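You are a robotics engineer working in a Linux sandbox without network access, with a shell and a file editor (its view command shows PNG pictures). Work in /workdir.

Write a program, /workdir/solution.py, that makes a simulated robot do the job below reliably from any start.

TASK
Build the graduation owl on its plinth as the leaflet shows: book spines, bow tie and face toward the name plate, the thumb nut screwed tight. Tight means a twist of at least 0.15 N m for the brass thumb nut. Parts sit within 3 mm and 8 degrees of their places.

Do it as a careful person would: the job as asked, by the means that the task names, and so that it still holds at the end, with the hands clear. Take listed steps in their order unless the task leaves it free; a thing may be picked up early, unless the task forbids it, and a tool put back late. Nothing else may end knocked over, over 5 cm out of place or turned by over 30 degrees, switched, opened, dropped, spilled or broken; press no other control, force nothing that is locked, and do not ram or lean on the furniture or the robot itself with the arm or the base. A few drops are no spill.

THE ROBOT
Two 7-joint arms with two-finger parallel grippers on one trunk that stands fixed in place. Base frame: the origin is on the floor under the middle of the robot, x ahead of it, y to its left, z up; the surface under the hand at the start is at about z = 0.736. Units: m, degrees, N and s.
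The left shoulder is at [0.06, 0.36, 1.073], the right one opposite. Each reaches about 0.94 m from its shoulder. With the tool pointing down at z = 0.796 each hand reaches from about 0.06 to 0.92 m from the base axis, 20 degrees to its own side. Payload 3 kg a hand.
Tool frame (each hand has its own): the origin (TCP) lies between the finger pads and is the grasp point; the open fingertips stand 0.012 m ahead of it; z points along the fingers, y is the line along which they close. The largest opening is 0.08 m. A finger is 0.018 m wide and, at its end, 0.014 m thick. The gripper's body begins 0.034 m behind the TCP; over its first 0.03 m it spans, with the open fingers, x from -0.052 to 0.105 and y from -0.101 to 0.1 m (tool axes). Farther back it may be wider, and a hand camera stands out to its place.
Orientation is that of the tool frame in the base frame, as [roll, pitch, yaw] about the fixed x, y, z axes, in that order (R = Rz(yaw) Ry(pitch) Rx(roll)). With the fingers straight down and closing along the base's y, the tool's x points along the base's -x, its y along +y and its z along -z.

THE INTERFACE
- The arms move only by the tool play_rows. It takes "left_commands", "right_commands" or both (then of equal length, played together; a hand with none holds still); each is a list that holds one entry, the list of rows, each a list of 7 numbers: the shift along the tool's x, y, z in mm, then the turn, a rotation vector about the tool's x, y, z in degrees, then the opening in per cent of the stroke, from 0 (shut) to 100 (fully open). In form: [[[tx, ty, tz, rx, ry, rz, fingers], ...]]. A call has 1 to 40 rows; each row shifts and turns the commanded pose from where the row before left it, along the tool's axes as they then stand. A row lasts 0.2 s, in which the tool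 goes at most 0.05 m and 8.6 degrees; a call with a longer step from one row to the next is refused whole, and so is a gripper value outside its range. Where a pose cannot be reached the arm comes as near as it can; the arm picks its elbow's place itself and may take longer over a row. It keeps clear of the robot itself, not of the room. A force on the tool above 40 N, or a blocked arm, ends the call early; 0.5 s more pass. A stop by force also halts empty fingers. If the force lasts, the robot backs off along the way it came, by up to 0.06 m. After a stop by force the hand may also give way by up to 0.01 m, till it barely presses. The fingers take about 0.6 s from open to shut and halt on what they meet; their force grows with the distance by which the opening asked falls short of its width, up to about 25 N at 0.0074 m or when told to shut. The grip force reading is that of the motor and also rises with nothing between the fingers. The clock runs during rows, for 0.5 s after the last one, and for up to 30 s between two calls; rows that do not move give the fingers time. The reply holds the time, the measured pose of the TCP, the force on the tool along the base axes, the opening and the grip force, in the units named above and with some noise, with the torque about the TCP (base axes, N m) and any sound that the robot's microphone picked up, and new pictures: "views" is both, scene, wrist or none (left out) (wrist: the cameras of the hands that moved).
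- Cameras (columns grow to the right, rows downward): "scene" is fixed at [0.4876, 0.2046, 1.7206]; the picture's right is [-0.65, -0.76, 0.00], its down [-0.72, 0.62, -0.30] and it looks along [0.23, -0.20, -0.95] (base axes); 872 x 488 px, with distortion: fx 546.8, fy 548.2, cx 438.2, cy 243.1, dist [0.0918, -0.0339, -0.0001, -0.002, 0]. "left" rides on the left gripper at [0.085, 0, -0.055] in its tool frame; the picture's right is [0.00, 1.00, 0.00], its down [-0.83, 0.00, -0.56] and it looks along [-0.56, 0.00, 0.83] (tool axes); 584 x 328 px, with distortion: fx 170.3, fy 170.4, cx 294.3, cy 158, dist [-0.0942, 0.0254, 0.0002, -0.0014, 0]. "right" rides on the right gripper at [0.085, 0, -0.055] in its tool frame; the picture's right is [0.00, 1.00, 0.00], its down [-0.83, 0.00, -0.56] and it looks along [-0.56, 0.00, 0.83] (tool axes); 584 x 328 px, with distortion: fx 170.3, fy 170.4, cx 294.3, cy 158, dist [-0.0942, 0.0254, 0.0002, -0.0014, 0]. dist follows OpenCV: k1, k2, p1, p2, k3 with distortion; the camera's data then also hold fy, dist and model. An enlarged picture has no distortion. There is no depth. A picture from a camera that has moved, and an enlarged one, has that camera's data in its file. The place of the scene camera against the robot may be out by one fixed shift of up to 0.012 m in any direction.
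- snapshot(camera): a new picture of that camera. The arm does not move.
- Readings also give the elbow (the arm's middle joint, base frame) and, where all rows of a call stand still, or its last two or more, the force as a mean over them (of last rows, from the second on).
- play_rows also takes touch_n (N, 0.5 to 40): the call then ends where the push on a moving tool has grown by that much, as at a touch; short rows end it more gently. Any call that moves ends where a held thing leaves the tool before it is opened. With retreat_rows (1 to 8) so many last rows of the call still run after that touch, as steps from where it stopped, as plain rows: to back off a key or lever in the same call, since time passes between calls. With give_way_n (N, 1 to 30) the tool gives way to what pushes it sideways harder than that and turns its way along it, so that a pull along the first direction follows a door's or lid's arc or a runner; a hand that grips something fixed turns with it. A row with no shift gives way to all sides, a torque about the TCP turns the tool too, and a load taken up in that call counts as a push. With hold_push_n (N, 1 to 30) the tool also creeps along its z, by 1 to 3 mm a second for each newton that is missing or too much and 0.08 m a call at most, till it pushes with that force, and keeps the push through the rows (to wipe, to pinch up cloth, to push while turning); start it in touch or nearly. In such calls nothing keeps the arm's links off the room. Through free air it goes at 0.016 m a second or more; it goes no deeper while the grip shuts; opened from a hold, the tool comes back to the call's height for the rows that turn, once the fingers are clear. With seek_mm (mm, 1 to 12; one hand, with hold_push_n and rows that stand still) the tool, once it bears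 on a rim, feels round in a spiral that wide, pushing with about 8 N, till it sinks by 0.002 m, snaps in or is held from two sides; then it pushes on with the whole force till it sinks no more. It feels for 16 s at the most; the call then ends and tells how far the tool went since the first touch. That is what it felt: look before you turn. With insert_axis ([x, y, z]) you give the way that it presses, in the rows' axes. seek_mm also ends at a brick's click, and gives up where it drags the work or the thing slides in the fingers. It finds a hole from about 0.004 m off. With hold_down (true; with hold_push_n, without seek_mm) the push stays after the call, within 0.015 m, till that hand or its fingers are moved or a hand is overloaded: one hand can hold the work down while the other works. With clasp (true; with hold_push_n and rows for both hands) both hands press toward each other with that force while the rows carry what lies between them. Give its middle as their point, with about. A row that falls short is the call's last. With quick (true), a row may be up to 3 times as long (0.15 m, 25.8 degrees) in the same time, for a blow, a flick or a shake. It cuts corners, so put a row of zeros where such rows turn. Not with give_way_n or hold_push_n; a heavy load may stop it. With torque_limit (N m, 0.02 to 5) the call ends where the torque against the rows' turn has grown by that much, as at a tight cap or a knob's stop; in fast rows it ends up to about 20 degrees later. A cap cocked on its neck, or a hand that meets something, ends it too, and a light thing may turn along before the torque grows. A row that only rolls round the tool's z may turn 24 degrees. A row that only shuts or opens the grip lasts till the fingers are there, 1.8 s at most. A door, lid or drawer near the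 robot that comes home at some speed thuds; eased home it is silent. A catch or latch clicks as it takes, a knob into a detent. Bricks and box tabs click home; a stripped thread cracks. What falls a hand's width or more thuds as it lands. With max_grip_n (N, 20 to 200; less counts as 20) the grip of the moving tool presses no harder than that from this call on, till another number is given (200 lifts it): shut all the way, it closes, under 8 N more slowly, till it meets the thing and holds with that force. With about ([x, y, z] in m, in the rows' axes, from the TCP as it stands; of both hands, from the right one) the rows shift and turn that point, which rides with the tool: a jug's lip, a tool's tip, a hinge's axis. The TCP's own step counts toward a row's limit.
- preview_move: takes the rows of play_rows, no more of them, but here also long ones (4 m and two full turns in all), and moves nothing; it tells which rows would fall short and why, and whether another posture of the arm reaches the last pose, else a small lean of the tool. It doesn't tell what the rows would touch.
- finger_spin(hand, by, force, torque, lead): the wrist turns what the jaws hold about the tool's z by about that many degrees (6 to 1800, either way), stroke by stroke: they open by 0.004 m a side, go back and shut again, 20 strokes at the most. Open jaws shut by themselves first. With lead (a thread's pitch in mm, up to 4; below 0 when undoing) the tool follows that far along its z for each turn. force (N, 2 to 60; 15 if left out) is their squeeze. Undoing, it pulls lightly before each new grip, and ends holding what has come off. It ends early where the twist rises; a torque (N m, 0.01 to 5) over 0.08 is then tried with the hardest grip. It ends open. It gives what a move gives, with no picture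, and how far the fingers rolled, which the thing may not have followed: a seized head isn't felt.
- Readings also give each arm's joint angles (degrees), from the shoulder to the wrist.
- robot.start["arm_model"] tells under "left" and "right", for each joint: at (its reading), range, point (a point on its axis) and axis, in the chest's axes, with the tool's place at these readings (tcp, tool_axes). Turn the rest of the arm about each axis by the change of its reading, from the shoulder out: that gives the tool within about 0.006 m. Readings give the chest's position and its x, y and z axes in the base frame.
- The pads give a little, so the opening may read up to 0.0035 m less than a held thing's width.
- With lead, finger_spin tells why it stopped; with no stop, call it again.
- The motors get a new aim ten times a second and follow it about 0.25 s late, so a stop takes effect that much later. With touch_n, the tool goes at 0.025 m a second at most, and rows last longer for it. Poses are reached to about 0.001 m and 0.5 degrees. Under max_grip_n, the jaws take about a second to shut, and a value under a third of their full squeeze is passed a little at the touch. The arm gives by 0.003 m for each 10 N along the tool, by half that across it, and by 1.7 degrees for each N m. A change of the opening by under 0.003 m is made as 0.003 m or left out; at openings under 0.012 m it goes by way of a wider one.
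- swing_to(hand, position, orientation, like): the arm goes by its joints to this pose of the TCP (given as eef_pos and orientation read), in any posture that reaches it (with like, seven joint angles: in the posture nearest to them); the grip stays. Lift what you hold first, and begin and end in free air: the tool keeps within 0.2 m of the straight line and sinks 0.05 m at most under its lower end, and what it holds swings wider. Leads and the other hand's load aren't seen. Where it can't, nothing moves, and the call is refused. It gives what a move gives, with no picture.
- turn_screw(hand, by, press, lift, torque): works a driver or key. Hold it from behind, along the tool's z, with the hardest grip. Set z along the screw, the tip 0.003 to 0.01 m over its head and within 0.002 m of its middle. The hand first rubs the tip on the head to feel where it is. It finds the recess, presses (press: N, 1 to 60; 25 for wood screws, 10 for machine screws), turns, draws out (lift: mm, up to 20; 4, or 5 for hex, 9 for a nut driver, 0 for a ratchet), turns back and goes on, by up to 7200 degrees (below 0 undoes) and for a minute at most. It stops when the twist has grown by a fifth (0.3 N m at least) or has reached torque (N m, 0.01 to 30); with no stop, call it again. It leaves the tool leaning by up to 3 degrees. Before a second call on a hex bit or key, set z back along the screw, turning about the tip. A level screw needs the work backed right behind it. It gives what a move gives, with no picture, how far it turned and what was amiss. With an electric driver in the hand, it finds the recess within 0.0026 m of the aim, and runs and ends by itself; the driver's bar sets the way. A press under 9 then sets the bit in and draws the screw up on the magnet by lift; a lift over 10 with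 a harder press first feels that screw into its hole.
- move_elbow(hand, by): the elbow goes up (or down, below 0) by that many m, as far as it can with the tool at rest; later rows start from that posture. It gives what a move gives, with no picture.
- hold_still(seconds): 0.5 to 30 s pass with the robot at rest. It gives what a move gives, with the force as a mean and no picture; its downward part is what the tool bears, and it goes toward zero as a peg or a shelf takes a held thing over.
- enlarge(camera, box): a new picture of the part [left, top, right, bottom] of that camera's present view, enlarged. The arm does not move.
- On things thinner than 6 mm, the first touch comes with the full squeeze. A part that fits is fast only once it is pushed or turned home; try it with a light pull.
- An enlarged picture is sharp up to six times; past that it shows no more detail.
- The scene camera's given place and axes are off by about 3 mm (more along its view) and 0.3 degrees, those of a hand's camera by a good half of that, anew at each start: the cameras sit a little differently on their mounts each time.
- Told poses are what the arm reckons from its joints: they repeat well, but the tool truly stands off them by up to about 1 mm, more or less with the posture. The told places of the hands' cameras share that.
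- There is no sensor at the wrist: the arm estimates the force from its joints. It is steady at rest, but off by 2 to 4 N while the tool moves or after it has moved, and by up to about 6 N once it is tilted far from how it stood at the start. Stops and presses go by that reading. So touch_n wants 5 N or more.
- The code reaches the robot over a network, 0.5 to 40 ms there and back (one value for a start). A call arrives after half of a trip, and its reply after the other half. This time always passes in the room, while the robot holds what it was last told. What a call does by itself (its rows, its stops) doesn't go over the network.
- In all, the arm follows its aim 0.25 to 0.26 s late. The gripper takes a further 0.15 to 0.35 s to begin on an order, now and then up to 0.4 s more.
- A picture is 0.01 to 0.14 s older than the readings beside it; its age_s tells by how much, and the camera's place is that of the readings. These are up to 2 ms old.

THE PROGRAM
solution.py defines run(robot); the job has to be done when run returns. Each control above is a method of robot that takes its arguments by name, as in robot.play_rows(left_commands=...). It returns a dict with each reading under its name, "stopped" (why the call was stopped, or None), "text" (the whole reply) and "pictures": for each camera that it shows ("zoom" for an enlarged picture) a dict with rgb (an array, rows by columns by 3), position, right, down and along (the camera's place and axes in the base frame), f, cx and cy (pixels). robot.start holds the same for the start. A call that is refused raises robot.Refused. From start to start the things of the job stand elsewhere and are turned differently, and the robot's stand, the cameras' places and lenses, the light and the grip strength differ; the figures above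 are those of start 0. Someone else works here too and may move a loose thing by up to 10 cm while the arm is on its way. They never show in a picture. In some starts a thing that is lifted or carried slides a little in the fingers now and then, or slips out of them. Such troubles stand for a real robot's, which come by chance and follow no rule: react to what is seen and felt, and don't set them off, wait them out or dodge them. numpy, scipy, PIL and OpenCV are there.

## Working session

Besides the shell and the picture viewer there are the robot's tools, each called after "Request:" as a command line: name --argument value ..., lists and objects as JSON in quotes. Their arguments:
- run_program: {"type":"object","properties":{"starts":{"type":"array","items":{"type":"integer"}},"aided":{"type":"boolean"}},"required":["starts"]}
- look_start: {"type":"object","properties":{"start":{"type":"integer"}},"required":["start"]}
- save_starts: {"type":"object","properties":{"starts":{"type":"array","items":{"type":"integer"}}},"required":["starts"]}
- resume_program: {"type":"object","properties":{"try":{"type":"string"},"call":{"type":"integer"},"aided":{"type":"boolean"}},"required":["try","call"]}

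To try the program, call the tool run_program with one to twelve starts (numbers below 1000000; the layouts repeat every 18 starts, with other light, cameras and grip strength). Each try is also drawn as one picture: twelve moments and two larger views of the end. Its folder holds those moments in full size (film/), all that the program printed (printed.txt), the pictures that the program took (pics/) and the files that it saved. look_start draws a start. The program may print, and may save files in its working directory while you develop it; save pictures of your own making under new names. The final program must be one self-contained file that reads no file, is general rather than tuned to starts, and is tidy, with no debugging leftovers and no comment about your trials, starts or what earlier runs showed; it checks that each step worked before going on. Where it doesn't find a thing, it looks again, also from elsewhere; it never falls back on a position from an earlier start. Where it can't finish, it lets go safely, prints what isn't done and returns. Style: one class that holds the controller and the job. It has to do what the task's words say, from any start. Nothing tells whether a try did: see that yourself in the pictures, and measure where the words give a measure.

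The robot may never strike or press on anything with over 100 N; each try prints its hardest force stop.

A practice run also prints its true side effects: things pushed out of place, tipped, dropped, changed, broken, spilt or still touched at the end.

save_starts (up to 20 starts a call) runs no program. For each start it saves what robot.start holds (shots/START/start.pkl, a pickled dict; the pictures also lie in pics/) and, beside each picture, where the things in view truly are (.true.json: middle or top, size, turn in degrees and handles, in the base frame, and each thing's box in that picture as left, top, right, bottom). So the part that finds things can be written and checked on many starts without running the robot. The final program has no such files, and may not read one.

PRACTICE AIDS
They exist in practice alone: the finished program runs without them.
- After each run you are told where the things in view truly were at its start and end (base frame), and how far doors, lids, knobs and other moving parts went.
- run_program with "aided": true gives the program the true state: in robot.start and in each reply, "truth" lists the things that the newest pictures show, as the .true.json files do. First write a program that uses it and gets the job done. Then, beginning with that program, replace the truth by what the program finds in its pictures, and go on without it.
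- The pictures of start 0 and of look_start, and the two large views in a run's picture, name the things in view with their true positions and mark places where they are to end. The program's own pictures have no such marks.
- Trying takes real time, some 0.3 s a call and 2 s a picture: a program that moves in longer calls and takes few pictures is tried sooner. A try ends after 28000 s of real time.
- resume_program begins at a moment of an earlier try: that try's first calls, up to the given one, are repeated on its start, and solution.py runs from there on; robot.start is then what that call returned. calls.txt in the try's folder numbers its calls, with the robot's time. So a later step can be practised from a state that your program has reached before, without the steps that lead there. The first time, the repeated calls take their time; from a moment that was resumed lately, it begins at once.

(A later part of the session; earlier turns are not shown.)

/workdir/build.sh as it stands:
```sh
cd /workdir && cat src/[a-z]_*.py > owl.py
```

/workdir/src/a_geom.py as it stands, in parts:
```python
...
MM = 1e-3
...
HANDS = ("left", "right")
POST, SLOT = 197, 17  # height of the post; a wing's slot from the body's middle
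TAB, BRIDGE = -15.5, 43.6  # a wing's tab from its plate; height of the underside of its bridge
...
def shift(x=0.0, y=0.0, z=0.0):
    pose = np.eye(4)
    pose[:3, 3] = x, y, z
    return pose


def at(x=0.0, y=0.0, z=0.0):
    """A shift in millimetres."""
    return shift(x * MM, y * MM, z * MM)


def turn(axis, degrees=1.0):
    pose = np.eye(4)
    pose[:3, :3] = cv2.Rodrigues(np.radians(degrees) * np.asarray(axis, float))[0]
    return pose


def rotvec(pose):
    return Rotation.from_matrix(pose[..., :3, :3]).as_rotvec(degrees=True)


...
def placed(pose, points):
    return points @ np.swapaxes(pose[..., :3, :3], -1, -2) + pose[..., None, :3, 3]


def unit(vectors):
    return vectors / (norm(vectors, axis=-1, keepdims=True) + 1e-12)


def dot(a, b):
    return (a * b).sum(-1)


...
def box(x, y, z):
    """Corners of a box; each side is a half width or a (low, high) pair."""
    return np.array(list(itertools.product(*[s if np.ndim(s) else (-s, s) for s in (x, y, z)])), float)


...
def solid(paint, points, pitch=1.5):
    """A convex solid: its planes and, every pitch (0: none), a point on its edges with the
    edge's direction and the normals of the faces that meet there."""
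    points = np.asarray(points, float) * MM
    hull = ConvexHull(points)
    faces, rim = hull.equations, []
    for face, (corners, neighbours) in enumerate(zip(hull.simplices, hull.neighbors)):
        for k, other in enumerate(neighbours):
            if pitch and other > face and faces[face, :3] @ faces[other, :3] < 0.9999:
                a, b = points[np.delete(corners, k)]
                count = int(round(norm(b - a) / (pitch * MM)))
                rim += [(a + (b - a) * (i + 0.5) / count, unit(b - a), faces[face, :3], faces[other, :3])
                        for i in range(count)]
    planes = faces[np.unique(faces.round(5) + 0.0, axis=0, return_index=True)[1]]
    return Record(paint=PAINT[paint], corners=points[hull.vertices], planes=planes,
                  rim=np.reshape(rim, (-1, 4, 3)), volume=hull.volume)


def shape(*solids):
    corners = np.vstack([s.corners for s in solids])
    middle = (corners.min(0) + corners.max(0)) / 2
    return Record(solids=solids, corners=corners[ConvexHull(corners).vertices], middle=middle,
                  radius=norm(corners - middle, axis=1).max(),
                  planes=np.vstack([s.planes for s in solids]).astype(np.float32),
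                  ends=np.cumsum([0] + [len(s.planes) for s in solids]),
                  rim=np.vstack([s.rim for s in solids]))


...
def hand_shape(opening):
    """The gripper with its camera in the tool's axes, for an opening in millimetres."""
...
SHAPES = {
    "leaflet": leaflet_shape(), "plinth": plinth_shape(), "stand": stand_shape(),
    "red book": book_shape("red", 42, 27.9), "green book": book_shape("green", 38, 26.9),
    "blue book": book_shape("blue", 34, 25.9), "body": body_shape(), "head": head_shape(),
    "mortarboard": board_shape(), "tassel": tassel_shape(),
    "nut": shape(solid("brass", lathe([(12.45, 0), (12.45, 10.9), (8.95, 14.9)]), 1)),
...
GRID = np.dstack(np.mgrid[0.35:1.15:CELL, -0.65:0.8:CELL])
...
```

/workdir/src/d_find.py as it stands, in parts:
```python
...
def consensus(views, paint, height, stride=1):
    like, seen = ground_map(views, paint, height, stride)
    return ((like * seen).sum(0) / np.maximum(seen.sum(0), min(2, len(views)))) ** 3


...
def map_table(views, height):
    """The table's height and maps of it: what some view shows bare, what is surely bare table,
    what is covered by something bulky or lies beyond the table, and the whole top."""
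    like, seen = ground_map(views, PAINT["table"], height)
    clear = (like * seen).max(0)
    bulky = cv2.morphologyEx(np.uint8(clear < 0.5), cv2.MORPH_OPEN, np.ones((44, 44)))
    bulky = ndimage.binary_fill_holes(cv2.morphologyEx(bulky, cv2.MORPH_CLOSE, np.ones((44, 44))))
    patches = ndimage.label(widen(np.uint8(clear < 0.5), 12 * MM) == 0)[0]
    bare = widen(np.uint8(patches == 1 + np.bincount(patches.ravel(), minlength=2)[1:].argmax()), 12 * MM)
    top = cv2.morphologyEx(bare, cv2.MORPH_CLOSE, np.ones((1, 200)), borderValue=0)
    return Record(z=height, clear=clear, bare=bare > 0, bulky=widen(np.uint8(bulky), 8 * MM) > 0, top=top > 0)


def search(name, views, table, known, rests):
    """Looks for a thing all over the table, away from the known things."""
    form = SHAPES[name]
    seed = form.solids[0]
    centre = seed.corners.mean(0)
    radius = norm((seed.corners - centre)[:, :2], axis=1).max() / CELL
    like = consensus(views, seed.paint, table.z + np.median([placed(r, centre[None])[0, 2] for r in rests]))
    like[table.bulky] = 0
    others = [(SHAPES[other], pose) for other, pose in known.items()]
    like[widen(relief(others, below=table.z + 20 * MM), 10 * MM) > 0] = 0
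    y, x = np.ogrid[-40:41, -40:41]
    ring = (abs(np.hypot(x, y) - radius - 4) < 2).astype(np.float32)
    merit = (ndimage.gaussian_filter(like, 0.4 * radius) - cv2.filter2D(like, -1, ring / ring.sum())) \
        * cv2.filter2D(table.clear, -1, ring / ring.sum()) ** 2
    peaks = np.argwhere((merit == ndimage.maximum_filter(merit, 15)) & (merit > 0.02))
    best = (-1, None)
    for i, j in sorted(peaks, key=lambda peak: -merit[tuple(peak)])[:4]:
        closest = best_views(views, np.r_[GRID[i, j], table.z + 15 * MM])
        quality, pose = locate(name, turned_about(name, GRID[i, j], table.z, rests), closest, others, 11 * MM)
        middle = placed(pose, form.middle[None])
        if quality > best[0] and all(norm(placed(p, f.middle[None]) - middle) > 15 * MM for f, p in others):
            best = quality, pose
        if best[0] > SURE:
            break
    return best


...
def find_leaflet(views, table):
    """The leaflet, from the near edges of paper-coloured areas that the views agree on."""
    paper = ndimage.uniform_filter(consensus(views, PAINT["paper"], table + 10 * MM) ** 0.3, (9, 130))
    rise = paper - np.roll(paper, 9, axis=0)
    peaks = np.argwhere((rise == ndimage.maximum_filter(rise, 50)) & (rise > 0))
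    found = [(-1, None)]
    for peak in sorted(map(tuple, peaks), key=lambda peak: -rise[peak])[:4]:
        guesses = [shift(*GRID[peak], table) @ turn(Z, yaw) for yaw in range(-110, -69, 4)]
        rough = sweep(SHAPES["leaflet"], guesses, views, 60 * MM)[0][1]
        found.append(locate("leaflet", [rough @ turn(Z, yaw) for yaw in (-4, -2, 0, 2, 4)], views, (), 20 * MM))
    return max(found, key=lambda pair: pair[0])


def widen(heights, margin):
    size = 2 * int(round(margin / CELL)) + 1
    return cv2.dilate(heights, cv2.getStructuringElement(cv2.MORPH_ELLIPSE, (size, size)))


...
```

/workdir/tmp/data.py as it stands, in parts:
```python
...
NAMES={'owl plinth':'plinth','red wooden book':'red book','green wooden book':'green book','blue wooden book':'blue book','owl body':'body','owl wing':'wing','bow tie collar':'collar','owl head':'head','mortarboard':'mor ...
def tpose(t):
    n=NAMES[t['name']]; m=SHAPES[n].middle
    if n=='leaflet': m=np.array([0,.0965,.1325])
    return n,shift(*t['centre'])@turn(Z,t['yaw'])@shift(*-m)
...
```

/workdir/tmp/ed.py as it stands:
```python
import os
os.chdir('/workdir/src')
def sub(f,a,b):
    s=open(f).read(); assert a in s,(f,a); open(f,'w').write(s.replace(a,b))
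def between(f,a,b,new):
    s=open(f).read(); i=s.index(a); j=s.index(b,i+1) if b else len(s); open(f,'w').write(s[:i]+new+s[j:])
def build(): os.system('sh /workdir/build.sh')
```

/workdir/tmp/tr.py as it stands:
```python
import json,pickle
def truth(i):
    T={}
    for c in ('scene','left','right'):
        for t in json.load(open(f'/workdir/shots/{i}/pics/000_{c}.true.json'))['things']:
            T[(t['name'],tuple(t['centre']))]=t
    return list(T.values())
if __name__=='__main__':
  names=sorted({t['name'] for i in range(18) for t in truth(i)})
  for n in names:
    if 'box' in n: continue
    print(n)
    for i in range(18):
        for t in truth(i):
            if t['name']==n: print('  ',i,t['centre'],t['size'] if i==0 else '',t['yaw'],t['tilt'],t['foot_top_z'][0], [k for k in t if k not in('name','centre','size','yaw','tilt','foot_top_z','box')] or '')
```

View /workdir/tmp/a.jpg

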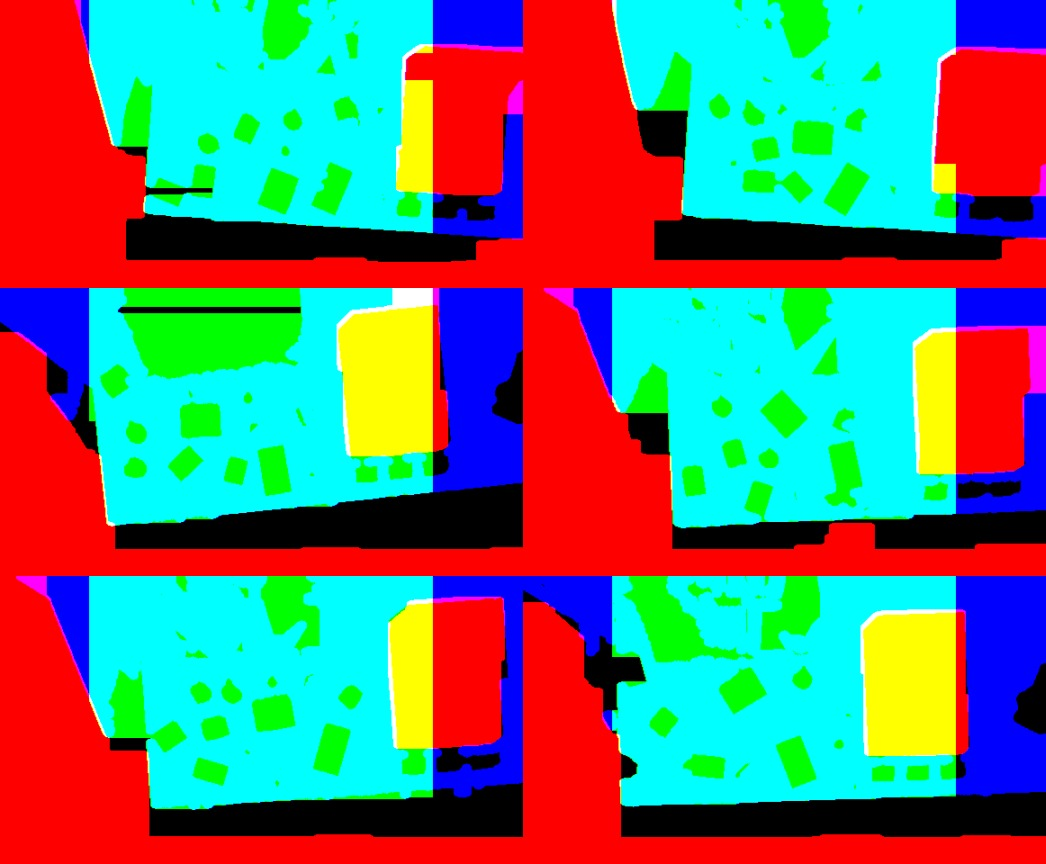

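```bash
cd /workdir/tmp && python - <<'E'
from ed import *
between('d_find.py','    """The table\'s height and maps','    like, seen','''    """The table's height and maps of it: what some view shows in its grey, what is bare table,
    what is bulky or lies off the table, and what is covered but has table before and beside it."""
''')
between('d_find.py','    top = cv2.morph','def search','''    covered = np.maximum.accumulate(bare, 0) & np.maximum.accumulate(bare[:, ::-1], 1)[:, ::-1] & ~bare
    return Record(z=height, clear=clear, bare=bare > 0, bulky=widen(np.uint8(bulky), 8 * MM) > 0,
                  covered=covered > 0)


''')
sub('d_find.py',"rise = paper - np.roll(paper, 9, axis=0)","rise = (paper - np.roll(paper, 9, axis=0)) * (GRID[..., 0] < 1.05)")
sub('a_geom.py','''    planes = faces[np.unique''','''    skin, spacing = [], np.clip(np.ptp(points, axis=0).max() / 25, 2.5 * MM, 7 * MM)
    for corners in points[hull.simplices]:
        count = int(norm(corners - np.roll(corners, 1, 0), axis=1).max() / spacing) + 1
        i, j = np.tril_indices(count + 1)
        skin.append(np.c_[count - i, i - j, j] @ corners / count)
    planes = faces[np.unique''')
sub('a_geom.py',"volume=hull.volume)","skin=np.vstack(skin), volume=hull.volume)")
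sub('a_geom.py','''    """A convex solid: its planes and, every pitch (0: none), a point on its edges with the
    edge's direction and the normals of the faces that meet there."""''','''    """A convex solid: its planes, points all over its skin and, every pitch (0: none), a point on
    its edges with the edge's direction and the normals of the faces that meet there."""''')
sub('a_geom.py',"rim=np.vstack([s.rim for s in solids]))","rim=np.vstack([s.rim for s in solids]), skin=np.vstack([s.skin for s in solids]))")
E
cat > /workdir/src/e_plan.py <<'E'


# ---------------------------------------------------------------- reach and clearance

DOWN = turn(Y, 180)  # fingers down, the camera toward -x
SIDE = {"left": 1, "right": -1}


def strain(hand, shoulder, tools):
    """How hard tool poses are for an arm with its elbow up: 0 is easy, infinite is out of reach."""
    upper, lower = 0.3266, 0.3928
    axis = tools[..., :3, 2]
    hub = tools[..., :3, 3] - 0.207 * axis - shoulder
    hinge = unit(np.cross(Z, hub))
    for _ in range(6):
        wrist = hub - 0.088 * unit(np.cross(axis, hinge))
        span, plane = norm(wrist, axis=-1), unit(np.cross(Z, wrist))
        dip = np.arccos(np.clip((span ** 2 + lower ** 2 - upper ** 2) / (2 * span * lower), -1, 1)) + 0.2116
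        forearm = unit(wrist) * np.cos(dip)[..., None] + unit(np.cross(plane, wrist)) * np.sin(dip)[..., None]
        bend = np.cross(forearm, axis)
        backward = (dot(bend, plane) < 0) & (dot(forearm, axis) > 0.87)
        hinge = unit(np.where(backward[..., None], -bend, bend) + 0.3 * hinge + 0.05 * plane)
    out = unit(np.cross(axis, hinge))
    twist = np.degrees(np.arccos(np.clip(dot(hinge, plane), -1, 1)))
    flex = np.degrees(np.arctan2(dot(bend, hinge), dot(forearm, axis)))
    roll = SIDE[hand] * np.degrees(np.arctan2(-dot(tools[..., :3, 1], out), -dot(tools[..., :3, 0], out)))
    used = [(span - 0.64) / 0.074, (0.42 - span) / 0.12, (twist - 45) / 85, (abs(flex - 73) - 68) / 32,
            (abs((roll + 225) % 360 - 180) - 120) / 36]
    used = np.maximum(used, 0)
    return np.where(used.max(0) < 1, 2 * (used ** 3).sum(0), np.inf)


def summit(things):
    """The highest point of (shape, pose) pairs over each small patch of the table."""
    points = np.vstack([placed(pose, form.skin) for form, pose in things])
    points = points[np.argsort(-points[:, 2])]
    return points[np.unique(np.round(points[:, :2] / (2 * MM)) @ (1, 4096), return_index=True)[1]]


def rise_needed(things, cloud, floor, margin):
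    """How far (shape, pose) pairs have to go up (below 0: may go down) to stay above a floor and
    above a cloud of points, keeping a margin."""
    need = -np.inf
    for form, pose in things:
        corners = placed(pose, form.corners)
        need = max(need, floor + margin - corners[:, 2].min())
        nearby = under(cloud, corners, margin)
        for piece in form.solids:
            points = under(nearby, placed(pose, piece.corners), margin)
            if len(points):
                normals = piece.planes[:, :3] @ pose[:3, :3].T
                slope = normals[:, 2:] + 1e-9
                meet = (normals @ (points - pose[:3, 3]).T + piece.planes[:, 3:] - margin) / slope
                first, last = meet[slope[:, 0] > 0].max(0), meet[slope[:, 0] < 0].min(0)
                need = last.max(where=last > first, initial=need)
    return need


def under(cloud, corners, margin):
    low, high = corners.min(0) - margin, corners.max(0) + margin
    x, y = cloud[:, 0], cloud[:, 1]
    return cloud[(x > low[0]) & (x < high[0]) & (y > low[1]) & (y < high[1])]


# ---------------------------------------------------------------- grips and seats

def grip(yaw, lean, height, width, out=0.0, keep=2.0, ahead=3.0, cost=0.0, skew=np.eye(4)):
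    """A grip on a part. The fingers close along the part's y, turned by yaw, on a point at that
    height, out from its axis and ahead of the TCP. They lean about that line (above 0: the
    camera goes up) and their tips keep above the part's foot. Opened, they clear its width."""
    pose = turn(Z, yaw) @ at(out) @ DOWN @ turn(Y, lean) @ at(z=-ahead)
    pose = at(z=height) @ skew @ pose
    lowest = placed(pose, box(9.5, width / 2, (-6.5, 12)) * MM)[:, 2].min() / MM
    return Record(pose=at(z=max(0, keep - lowest)) @ pose, width=width, cost=cost + (lean < -20))


def grips_for(name):
    leans = (-32, -18, 0, 20, 35, 50)
    steep = (-55, -42) + leans + (43, 65, 115, 135, 160, 180, -160, -135)
    if "book" in name:
        length, width = np.ptp(SHAPES[name].corners, axis=0)[:2] / MM
        return ([grip(yaw, lean, 8, width, out, ahead=0, keep=2.5) for yaw in (0, 180) for lean in leans
                 for out in (-31, 0, 31) if out * lean >= 0]
                + [grip(yaw, lean, 8, length, out, cost=1) for yaw in (90, 270) for lean in leans
                   for out in (-17, 0, 17) if out * lean >= 0 and length < 77])
    if name == "body":
        return [grip(yaw, lean, 30 if abs(lean) < 90 else 24, 55, ahead=4, cost=abs(lean) / 100)
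                for yaw in range(0, 360, 20) for lean in steep]
    if name == "head":
        return [grip(yaw + half, lean, 22, 56, ahead=4, cost=2 * (abs(yaw) > 20) + abs(lean) / 100)
                for half in (0, 180) for yaw in (0, 16, -16, 60, -60) for lean in steep]
    if name == "collar":
        return [grip(yaw + half, lean, 6, 27.2, keep=5) for half in (0, 180) for yaw in (0, 14, -14, 28, -28)
                for lean in leans + (43,)]
    if name == "mortarboard":
        return [grip(yaw, lean, 14, 56, out, cost=abs(lean) / 100) for yaw in range(0, 360, 90) for lean in leans
                for out in (-17, 0, 17) if out * lean > 0 or not out]
    if name == "tassel":
        return [grip(yaw + half, lean, 3, 20.8, -0.15 * np.sign(lean) * (45 - abs(lean)), keep=1.5,
                     cost=abs(lean) / 15 + abs(yaw) / 100)
                for half in (0, 180) for yaw in (0, 20, -20, 40, -40) for lean in (-30, -15, 0, 15, 30)]
    if name == "nut":
        return [grip(yaw, lean, 5, 25, keep=2.5) for yaw in range(0, 360, 15) for lean in leans]
    if name == "plinth":
        return [grip(yaw, lean, 168, 10, ahead=2, cost=abs(lean) / 30) for yaw in range(0, 360, 90)
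                for lean in (-40, -20, 0, 20, 40)]
    skews = [(np.eye(4), 0)] + [(turn(axis, 15), 2) for axis in (X, -X, Z, -Z)]
    return [grip(yaw, lean, 29.4, 36, out * (abs(lean) > 30), keep=-99, ahead=4, cost=cost, skew=skew)
            for yaw, out in ((0, 2), (180, -2)) for lean in range(-114, 121, 12) for skew, cost in skews]


GRIPS = {name: grips_for(name) for name in SHAPES if name not in ("leaflet", "stand")}
HOOKS = [turn(Z, yaw) @ at(SLOT - TAB, 0, -BRIDGE) for yaw in (0, 180)]  # wings in a pair of slots
SEATS = {  # the parts' places on the plinth, in the leaflet's order
    "red book": [at(z=14)], "green book": [at(z=30)], "blue book": [at(z=46)], "body": [at(z=62)],
    "wing": [at(z=114) @ hook for hook in HOOKS], "second wing": [at(z=114) @ hook for hook in HOOKS],
    "collar": [at(z=114)], "head": [at(z=126)],
    "mortarboard": [at(z=166) @ turn(Z, yaw) for yaw in range(0, 360, 90)],
    "tassel": [at(z=182) @ turn(Z, -20)],
    "nut": [at(z=188) @ turn(Z, yaw) for yaw in range(0, 360, 30)],
}


def cheapest_route(first, stops, last, gripping, regrip=7.0):
    """The cheapest chain of grips from a start over up to three stops to an end. first holds a cost
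    for each grip, stops and last a row of them for each place. Gives the cost and, for each
    move, the grip and the place at which it ends."""
    holding, links = [first], []
    for _ in range(3 if len(stops) else 0):
        arrive = holding[-1] + stops
        leave = arrive.min(1)[:, None] + stops + gripping + regrip
        holding.append(leave.min(0))
        links.append((arrive.argmin(1), leave.argmin(0)))
    totals = np.array(holding)[:, None] + last
    moves, end, choice = np.unravel_index(totals.argmin(), totals.shape)
    route = [(choice, end)]
    for came_with, came_from in reversed(links[:moves]):
        stop = came_from[route[0][0]]
        route.insert(0, (came_with[stop], stop))
    return totals.min(), route
E
sh /workdir/build.sh; cat > p1.py <<'E'
from data import *
import tr,re
SH={'left':np.array([.06,.36,1.073]),'right':np.array([.06,-.36,1.073])}
built=[(SHAPES['plinth'],np.eye(4))];DROP={}
for n,seats in SEATS.items():
    cloud=summit(built);t=time.time();G=GRIPS[n];s=seats[n=='second wing']
    d=np.array([max(rise_needed([(hand_shape(round(w)),s@g.pose)],cloud,0,MM) for w in(g.width,min(80,g.width+12))) for g in G])*1000
    DROP[n]=d;built.append((SHAPES[n],s))
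    o={}
    for g,x in zip(G,d):
        lean=round(np.degrees(np.arctan2(g.pose[2,0],-g.pose[2,2])));o[lean]=min(o.get(lean,999),round(x))
    print(n,len(G),len(cloud),f'{(time.time()-t)/len(G)/2*1000:.1f}ms',{k:v for k,v in sorted(o.items()) if abs(k)<91})
for i in range(36):
    T=[];seen=set()
    for t in tr.truth(i):
        if t['name'] in NAMES: T.append(tpose(t)+(t['tilt'],))
    P=dict((n,p) for n,p,_ in T)
    if 'plinth' not in P: continue
    out=[]
    for n,p,tilt in T:
        if n not in SEATS: continue
        G=GRIPS[n];GP=np.array([g.pose for g in G]);gc=np.array([g.cost for g in G]);d=np.maximum(DROP[n],0)
        if n=='nut': d=np.where(GP[:,2,2]<-.999,0,999)
        low=np.array([placed(p@g.pose,hand_shape(60).corners)[:,2].min() for g in G])>P['plinth'][2,3]-.0005
        A=np.array([np.where(low,strain(h,SH[h],p@GP),np.inf) for h in HANDS]);B=np.array([[strain(h,SH[h],P['plinth']@s@GP)+strain(h,SH[h],at(z=200)@shift(z=-s[2,3])@P['plinth']@s@GP)*0.01 for h in HANDS] for s in SEATS[n]])
        Bg=B+np.where(d<(25 if n!='wing' else 1),0,np.inf)
        if n=='wing':
            out.append('w'+('!P' if not np.isfinite(A.min()) else '')+''.join('.' if np.isfinite((A+b).min()) else 'r' if np.isfinite(b.min()) else 'X' for b in Bg))
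        else: out.append(n[:2]+('!P' if not np.isfinite(A.min()) else '.' if np.isfinite((A+Bg).min()) else 'r' if np.isfinite(Bg.min()) else 'X'))
    print(i,P['plinth'][:2,3],round(rotvec(P['plinth'])[2]),' '.join(out))
E
time python p1.py
```

```text
red book 26 1176 0.8ms {-32: -2, -18: 109, 0: 81, 20: 73, 35: 69, 50: -2}
green book 52 1828 0.8ms {-32: -2, -18: 93, 0: 65, 20: 57, 35: 49, 50: -2}
blue book 52 1828 0.6ms {-32: -1, -18: 77, 0: 49, 20: 41, 35: 33, 50: -1}
body 288 1828 0.5ms {-55: -43, -42: 41, -32: 48, -18: 67, 0: 68, 20: 66, 35: 5, 43: 1, 50: 5, 65: -45}
wing 200 1830 0.5ms {-90: 12, -78: -6, -66: -25, -54: -24, -42: -11, -30: -8, -18: 34, -6: 31, 6: 6, 18: 2, 30: -3, 42: -7, 54: -24, 66: -25, 78: -26, 90: -27}
second wing 200 1830 0.4ms {-90: 12, -78: -6, -66: -25, -54: -24, -42: -11, -30: 1, -18: 34, -6: 32, 6: 6, 18: 2, 30: 1, 42: -7, 54: -24, 66: -25, 78: -26, 90: -27}
collar 70 1830 0.7ms {-32: 10, -18: 29, 0: 33, 20: 29, 35: -4, 43: -4, 50: -4}
head 160 1830 0.5ms {-55: -22, -42: -15, -32: -8, -18: 11, 0: 12, 20: 10, 35: -20, 43: -21, 50: -22, 65: -20}
mortarboard 44 1835 0.4ms {-32: -27, -18: -38, 0: -18, 20: -51, 35: -28, 50: -32}
tassel 50 1837 0.7ms {-30: 0, -15: -1, 0: -1, 15: -1, 30: 0}
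nut 144 1850 0.6ms {-32: -7, -18: -7, 0: -8, 20: -8, 35: -8, 50: -7}
0 [0.62 0.03] -21 re. gr. blr bo. wrr w.. co. he. mo. ta. nu.
1 [ 0.76 -0.  ] -94 re. gr. blr bo. wrr wr. co. he. mo. ta. nur
2 [0.78 0.24] 93 re. gr. bl. bo. w.. w.. co. he. mo. ta. nur
3 [0.8  0.08] -137 re. gr. bl. bo. w.X w.X co. he. mo. ta. nu.
4 [0.76 0.04] -80 re. gr. bl. bo. w.. w.. co. he. mo. ta. nur
5 [0.83 0.19] 121 re. grr bl. bo. w.X w.X cor he. mo. ta. nu.
6 [0.8  0.12] -89 re. grr blr bo. w.. w.. co. he. mo. ta. nu.
7 [0.79 0.1 ] -81 re. gr. bl. bo. wr. w.. co. he. mo. ta. nu.
8 [0.78 0.12] -11 rer gr. bl. bo. wX. wX. co. he. mo. ta. nur
9 [0.8  0.18] -136 re. gr. bl. bo. w.X w.X co. he. mo. ta. nu.
10 [0.58 0.22] 124 re. gr. blr bo. wrr w.. co!P he. mo. ta. nu.
11 [ 0.64 -0.08] 179 re. gr. bl. bo. w.. w.. co. he. mo. ta. nu.
12 [0.7  0.29] -151 re. gr. bl. bo. w.. w.r co!P he. mo. ta. nu.
13 [0.75 0.08] -13 re. grr blr bo. wXr wX. co. he. mo. ta. nur
14 [0.72 0.26] 31 re. gr. blr bo. wr. w.. co. he. mo. ta. nu.
15 [0.75 0.03] -147 re. gr. blr bo. w.X w.X co. he. mo. ta. nur
16 [ 0.79 -0.03] 178 re. gr. blr bo. w!PrX w.X co. he. mo. ta. nuX
17 [0.76 0.05] 3 re. gr. bl. bo. wX. wX. cor he. mo. ta. nur
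18 [0.62 0.13] -21 re. gr. bl. bo. wrr w.. co. he. mo. ta. nu.
19 [ 0.76 -0.  ] -94 re. gr. blr bo. wrr wr. co. he. mo. ta. nur
20 [0.78 0.24] 93 re. gr. bl. bo. w.. w.. co. he. mo. ta. nur
21 [0.8  0.08] -137 re. gr. bl. bo. w.X w.X co. he. mo. ta. nu.
22 [0.76 0.04] -80 re. gr. bl. bo. w.. w.. co. he. mo. ta. nur
23 [0.83 0.19] 121 re. grr bl. bo. w.X w.X cor he. mo. ta. nu.
24 [0.8  0.12] -89 re. grr blr bo. w.. w.. co. he. mo. ta. nu.
25 [0.79 0.1 ] -81 re. gr. bl. bo. wr. w.. co. he. mo. ta. nu.
26 [0.78 0.12] -11 rer gr. bl. bo. wX. wX. co. he. mo. ta. nur
27 [0.8  0.18] -136 re. gr. bl. bo. w.X w.X co. he. mo. ta. nu.
28 [0.58 0.22] 124 re. gr. blr bo. wrr w.. co!P he. mo. ta. nu.
29 [ 0.64 -0.08] 179 re. gr. bl. bo. w.. w.. co. he. mo. ta. nu.
30 [0.7  0.29] -151 re. gr. bl. bo. w.. w.r co. he. mo. ta. nu.
31 [0.75 0.08] -13 re. grr blr bo. wXr wX. co. he. mo. ta. nur
32 [0.72 0.26] 31 re. gr. blr bo. wr. w.. co. he. mo. ta. nu.
33 [0.75 0.03] -147 re. gr. blr bo. w.X w.X co. he. mo. ta. nur
34 [0.8  0.07] 178 re. gr. blr bo. w!PrX w.X co. he. mo. ta. nu.
35 [0.76 0.05] 3 re. gr. bl. bo. wX. wX. cor he. mo. ta. nur
real	0m6.939s
user	0m6.961s
sys	0m0.094s
```

```bash
cd /workdir && python - <<'E'
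import pickle,numpy as np
s=pickle.load(open('shots/3/start.pkl','rb'))
print(list(s)); print(s['arm_model']['left'] if len(str(s['arm_model']['left']))<900 else str(s['arm_model']['left'])[:500])
A=np.array([np.r_[(q:=pickle.load(open(f'shots/{i}/start.pkl','rb')))['left_eef_pos'],q['right_eef_pos'],q['chest position'],q['left_orientation'][1],q['left_opening']] for i in range(36)])
print(A.min(0),A.max(0))
E
grep -h -i "preview\|fall short" -A2 runs/00[3-7]*/printed.txt | cut -c1-420 | head -14; cat src/d_find.py | sed -n 1,50p
```

```text
['stopped', 'text', 't', 'left_eef_pos', 'left_orientation', 'left_ft_force', 'left_wrist_torque', 'left_opening', 'left_gripper_force', 'left_joint angles', 'left_elbow', 'right_eef_pos', 'right_orientation', 'right_ft_force', 'right_wrist_torque', 'right_opening', 'right_gripper_force', 'right_joint angles', 'right_elbow', 'chest position', 'chest axes', 'pictures', 'arm_model']
{'at': [6.97, -14.12, 5.59, 137.85, 1.7, 56.28, 11.53], 'range': [[-164.0, 164.0], [-99.0, 99.0], [-164.0, 164.0], [6.0, 174.0], [-164.0, 164.0], [-33.0, 179.0], [-209.0, 119.0]], 'point': [[0.06, 0.36, 0.0], [0.06, 0.36, 0.0], [-0.0165, 0.3693, 0.3065], [0.0616, 0.3517, 0.3265], [0.4188, 0.2768, 0.1815], [0.4188, 0.2768, 0.1815], [0.5049, 0.2592, 0.0744]], 'axis': [[0.0, 0.0, -1.0], [0.1213, 0.9926, 0.0], [0.2421, -0.0296, -0.9698], [0.2145, 0.9764, 0.0238], [-0.8145, 0.1654, 0.5561], [0.1984, 0.9801, -0.0009], [0.0014, 0.0007, 1.0]], 'slides': [False, False, False, False, False, False, False], 'tcp': [0.5048, 0.2592, -0.0256], 'tool_axes': [[-1.0, -0.0015, 0.0014], [-0.0015, 1.0, -0.0007], [-0.0014, -0.0007, -1.0]]}
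[ 4.0420e-01  1.7580e-01  9.9000e-01  4.0600e-01 -3.6410e-01  9.9100e-01
 -2.0000e-04 -2.0000e-04  1.0728e+00 -1.0000e-01  7.9900e-02] [ 6.5940e-01  4.3400e-01  1.1072e+00  6.5140e-01 -1.5400e-02  1.1041e+00
  2.0000e-04  3.0000e-04  1.0732e+00  2.0000e-01  8.0200e-02]
{'stopped': None, 'text': "right hand would fall short: row 2, 3 (row 2: the arm would meet the robot's body; short by 0.336 m and 0.0 degrees; no clear posture reaches the last pose from here)", 'right hand would fall short': "row 2, 3 (row 2: the arm would meet the robot's body; short by 0.336 m and 0.0 degrees; no clear posture reaches the last pose from here)", 'truth': [{'name': 'owl plinth', 'centre': [0.776, 0
move [ 0.45 -0.35  1.05]  t=23.5 real 1.7 right [0.4499, -0.3506, 1.0492] [179.6, -0.3, -179.8] F [0.0, -1.1, 1.2] M [0.28, -0.01, -0.12] op 0.08 0.1 [113.7, 53.8, -121.2, 145.0, 45.5, 76.3, -36.2] None ["right joints allow a turn about the tool's z of: [170.0, -200.0]"]
move [0.776 0.243 1.   ]  t=26.9 real 1.8 left [0.7769, 0.2418, 0.9992] [-179.9, 0.1, -176.9] F [-0.4, -0.3, -0.1] M [-0.06, 0.07, 0.04] op 0.08 0.0 [7.5, 35.9, 2.5, 77.2, -1.5, 66.8, 13.2] None ["left joints allow a turn about the tool's z of: [240.0, -110.0]"]


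def settle(name, pose, table):
    """The resting pose that a measured pose is close to, else that pose itself."""
    form = SHAPES[name]
    up = max((pose[:3, :3] @ rest[2, :3] for rest in RESTS[name]), key=lambda axis: axis[2])
    middle = placed(pose, form.middle[None])[0]
    flat = shift(*middle) @ turn(np.cross(up, Z), np.degrees(1)) @ shift(*-middle) @ pose
    over = placed(flat, form.corners)[:, 2].min() - table
    return shift(z=-over) @ flat if up[2] > 0.997 and abs(over) < 3 * MM else pose


def grade(form, pose, views, others, slack, reach=4 * MM):
    """Fits a pose and rates it by its edges and its colours: about 1 to 1.7 for the real thing."""
    pose, share = fit(form, pose, views, slack, others, reach)
    score, area = agreement(form, pose, views, others)
    return 1.5 * share + 0.6 * score / area, pose


def locate(name, guesses, views, others, span):
    """The best fit of a thing among rough guesses that may be off by span, and its grade."""
    form, tried, starts = SHAPES[name], [], []
    slack = (8, 8, 3, 12, 12, 20) if "wing" in name else (8, 8, 1, 1, 1, 20)
    ranked = sweep(form, guesses, views, span, others)
    for score, pose in ranked:
        if len(tried) < 6 and score > max(ranked[0][0] - 0.3, -0.3) and not any(near(pose, p, 1, 20) for p in starts):
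            starts.append(pose)
            tried.append(grade(form, pose, views, others, slack, max(5 * MM, form.radius / 16)))
    quality, pose = max(tried, key=lambda pair: pair[0], default=(-1, guesses[0]))
    if quality > 0.5 and name in LOOK_ALIKE:
        return grade(form, facing(name, pose, views, others)[0], views, others, slack)
    return quality, pose


def facing(name, pose, views, others):
    """Of the turns in which a thing looks much alike, the one that the views favour, and the
    area in square millimetres by which they do."""
    poses = [pose @ turn(Z, angle) for angle in range(0, 360, LOOK_ALIKE[name])]
    scores = [agreement(SHAPES[name], p, views, others, 70)[0] for p in poses]
    return poses[int(np.argmax(scores))], np.diff(sorted(scores))[-1] / MM ** 2


def ground_map(views, paint, height, stride=1):
    """For each view and each cell of the table, the likeness of a paint at that height, and
    whether the view shows the cell."""
    points = np.dstack([GRID[::stride, ::stride], np.full(GRID[::stride, ::stride].shape[:2], height)])
    pixels = [project(view, points) for view in views]
    return (np.array([sample(paint_map(view, paint), p) for view, p in zip(views, pixels)]),
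            np.array([sample(unscreened(view), p) for view, p in zip(views, pixels)]))
```

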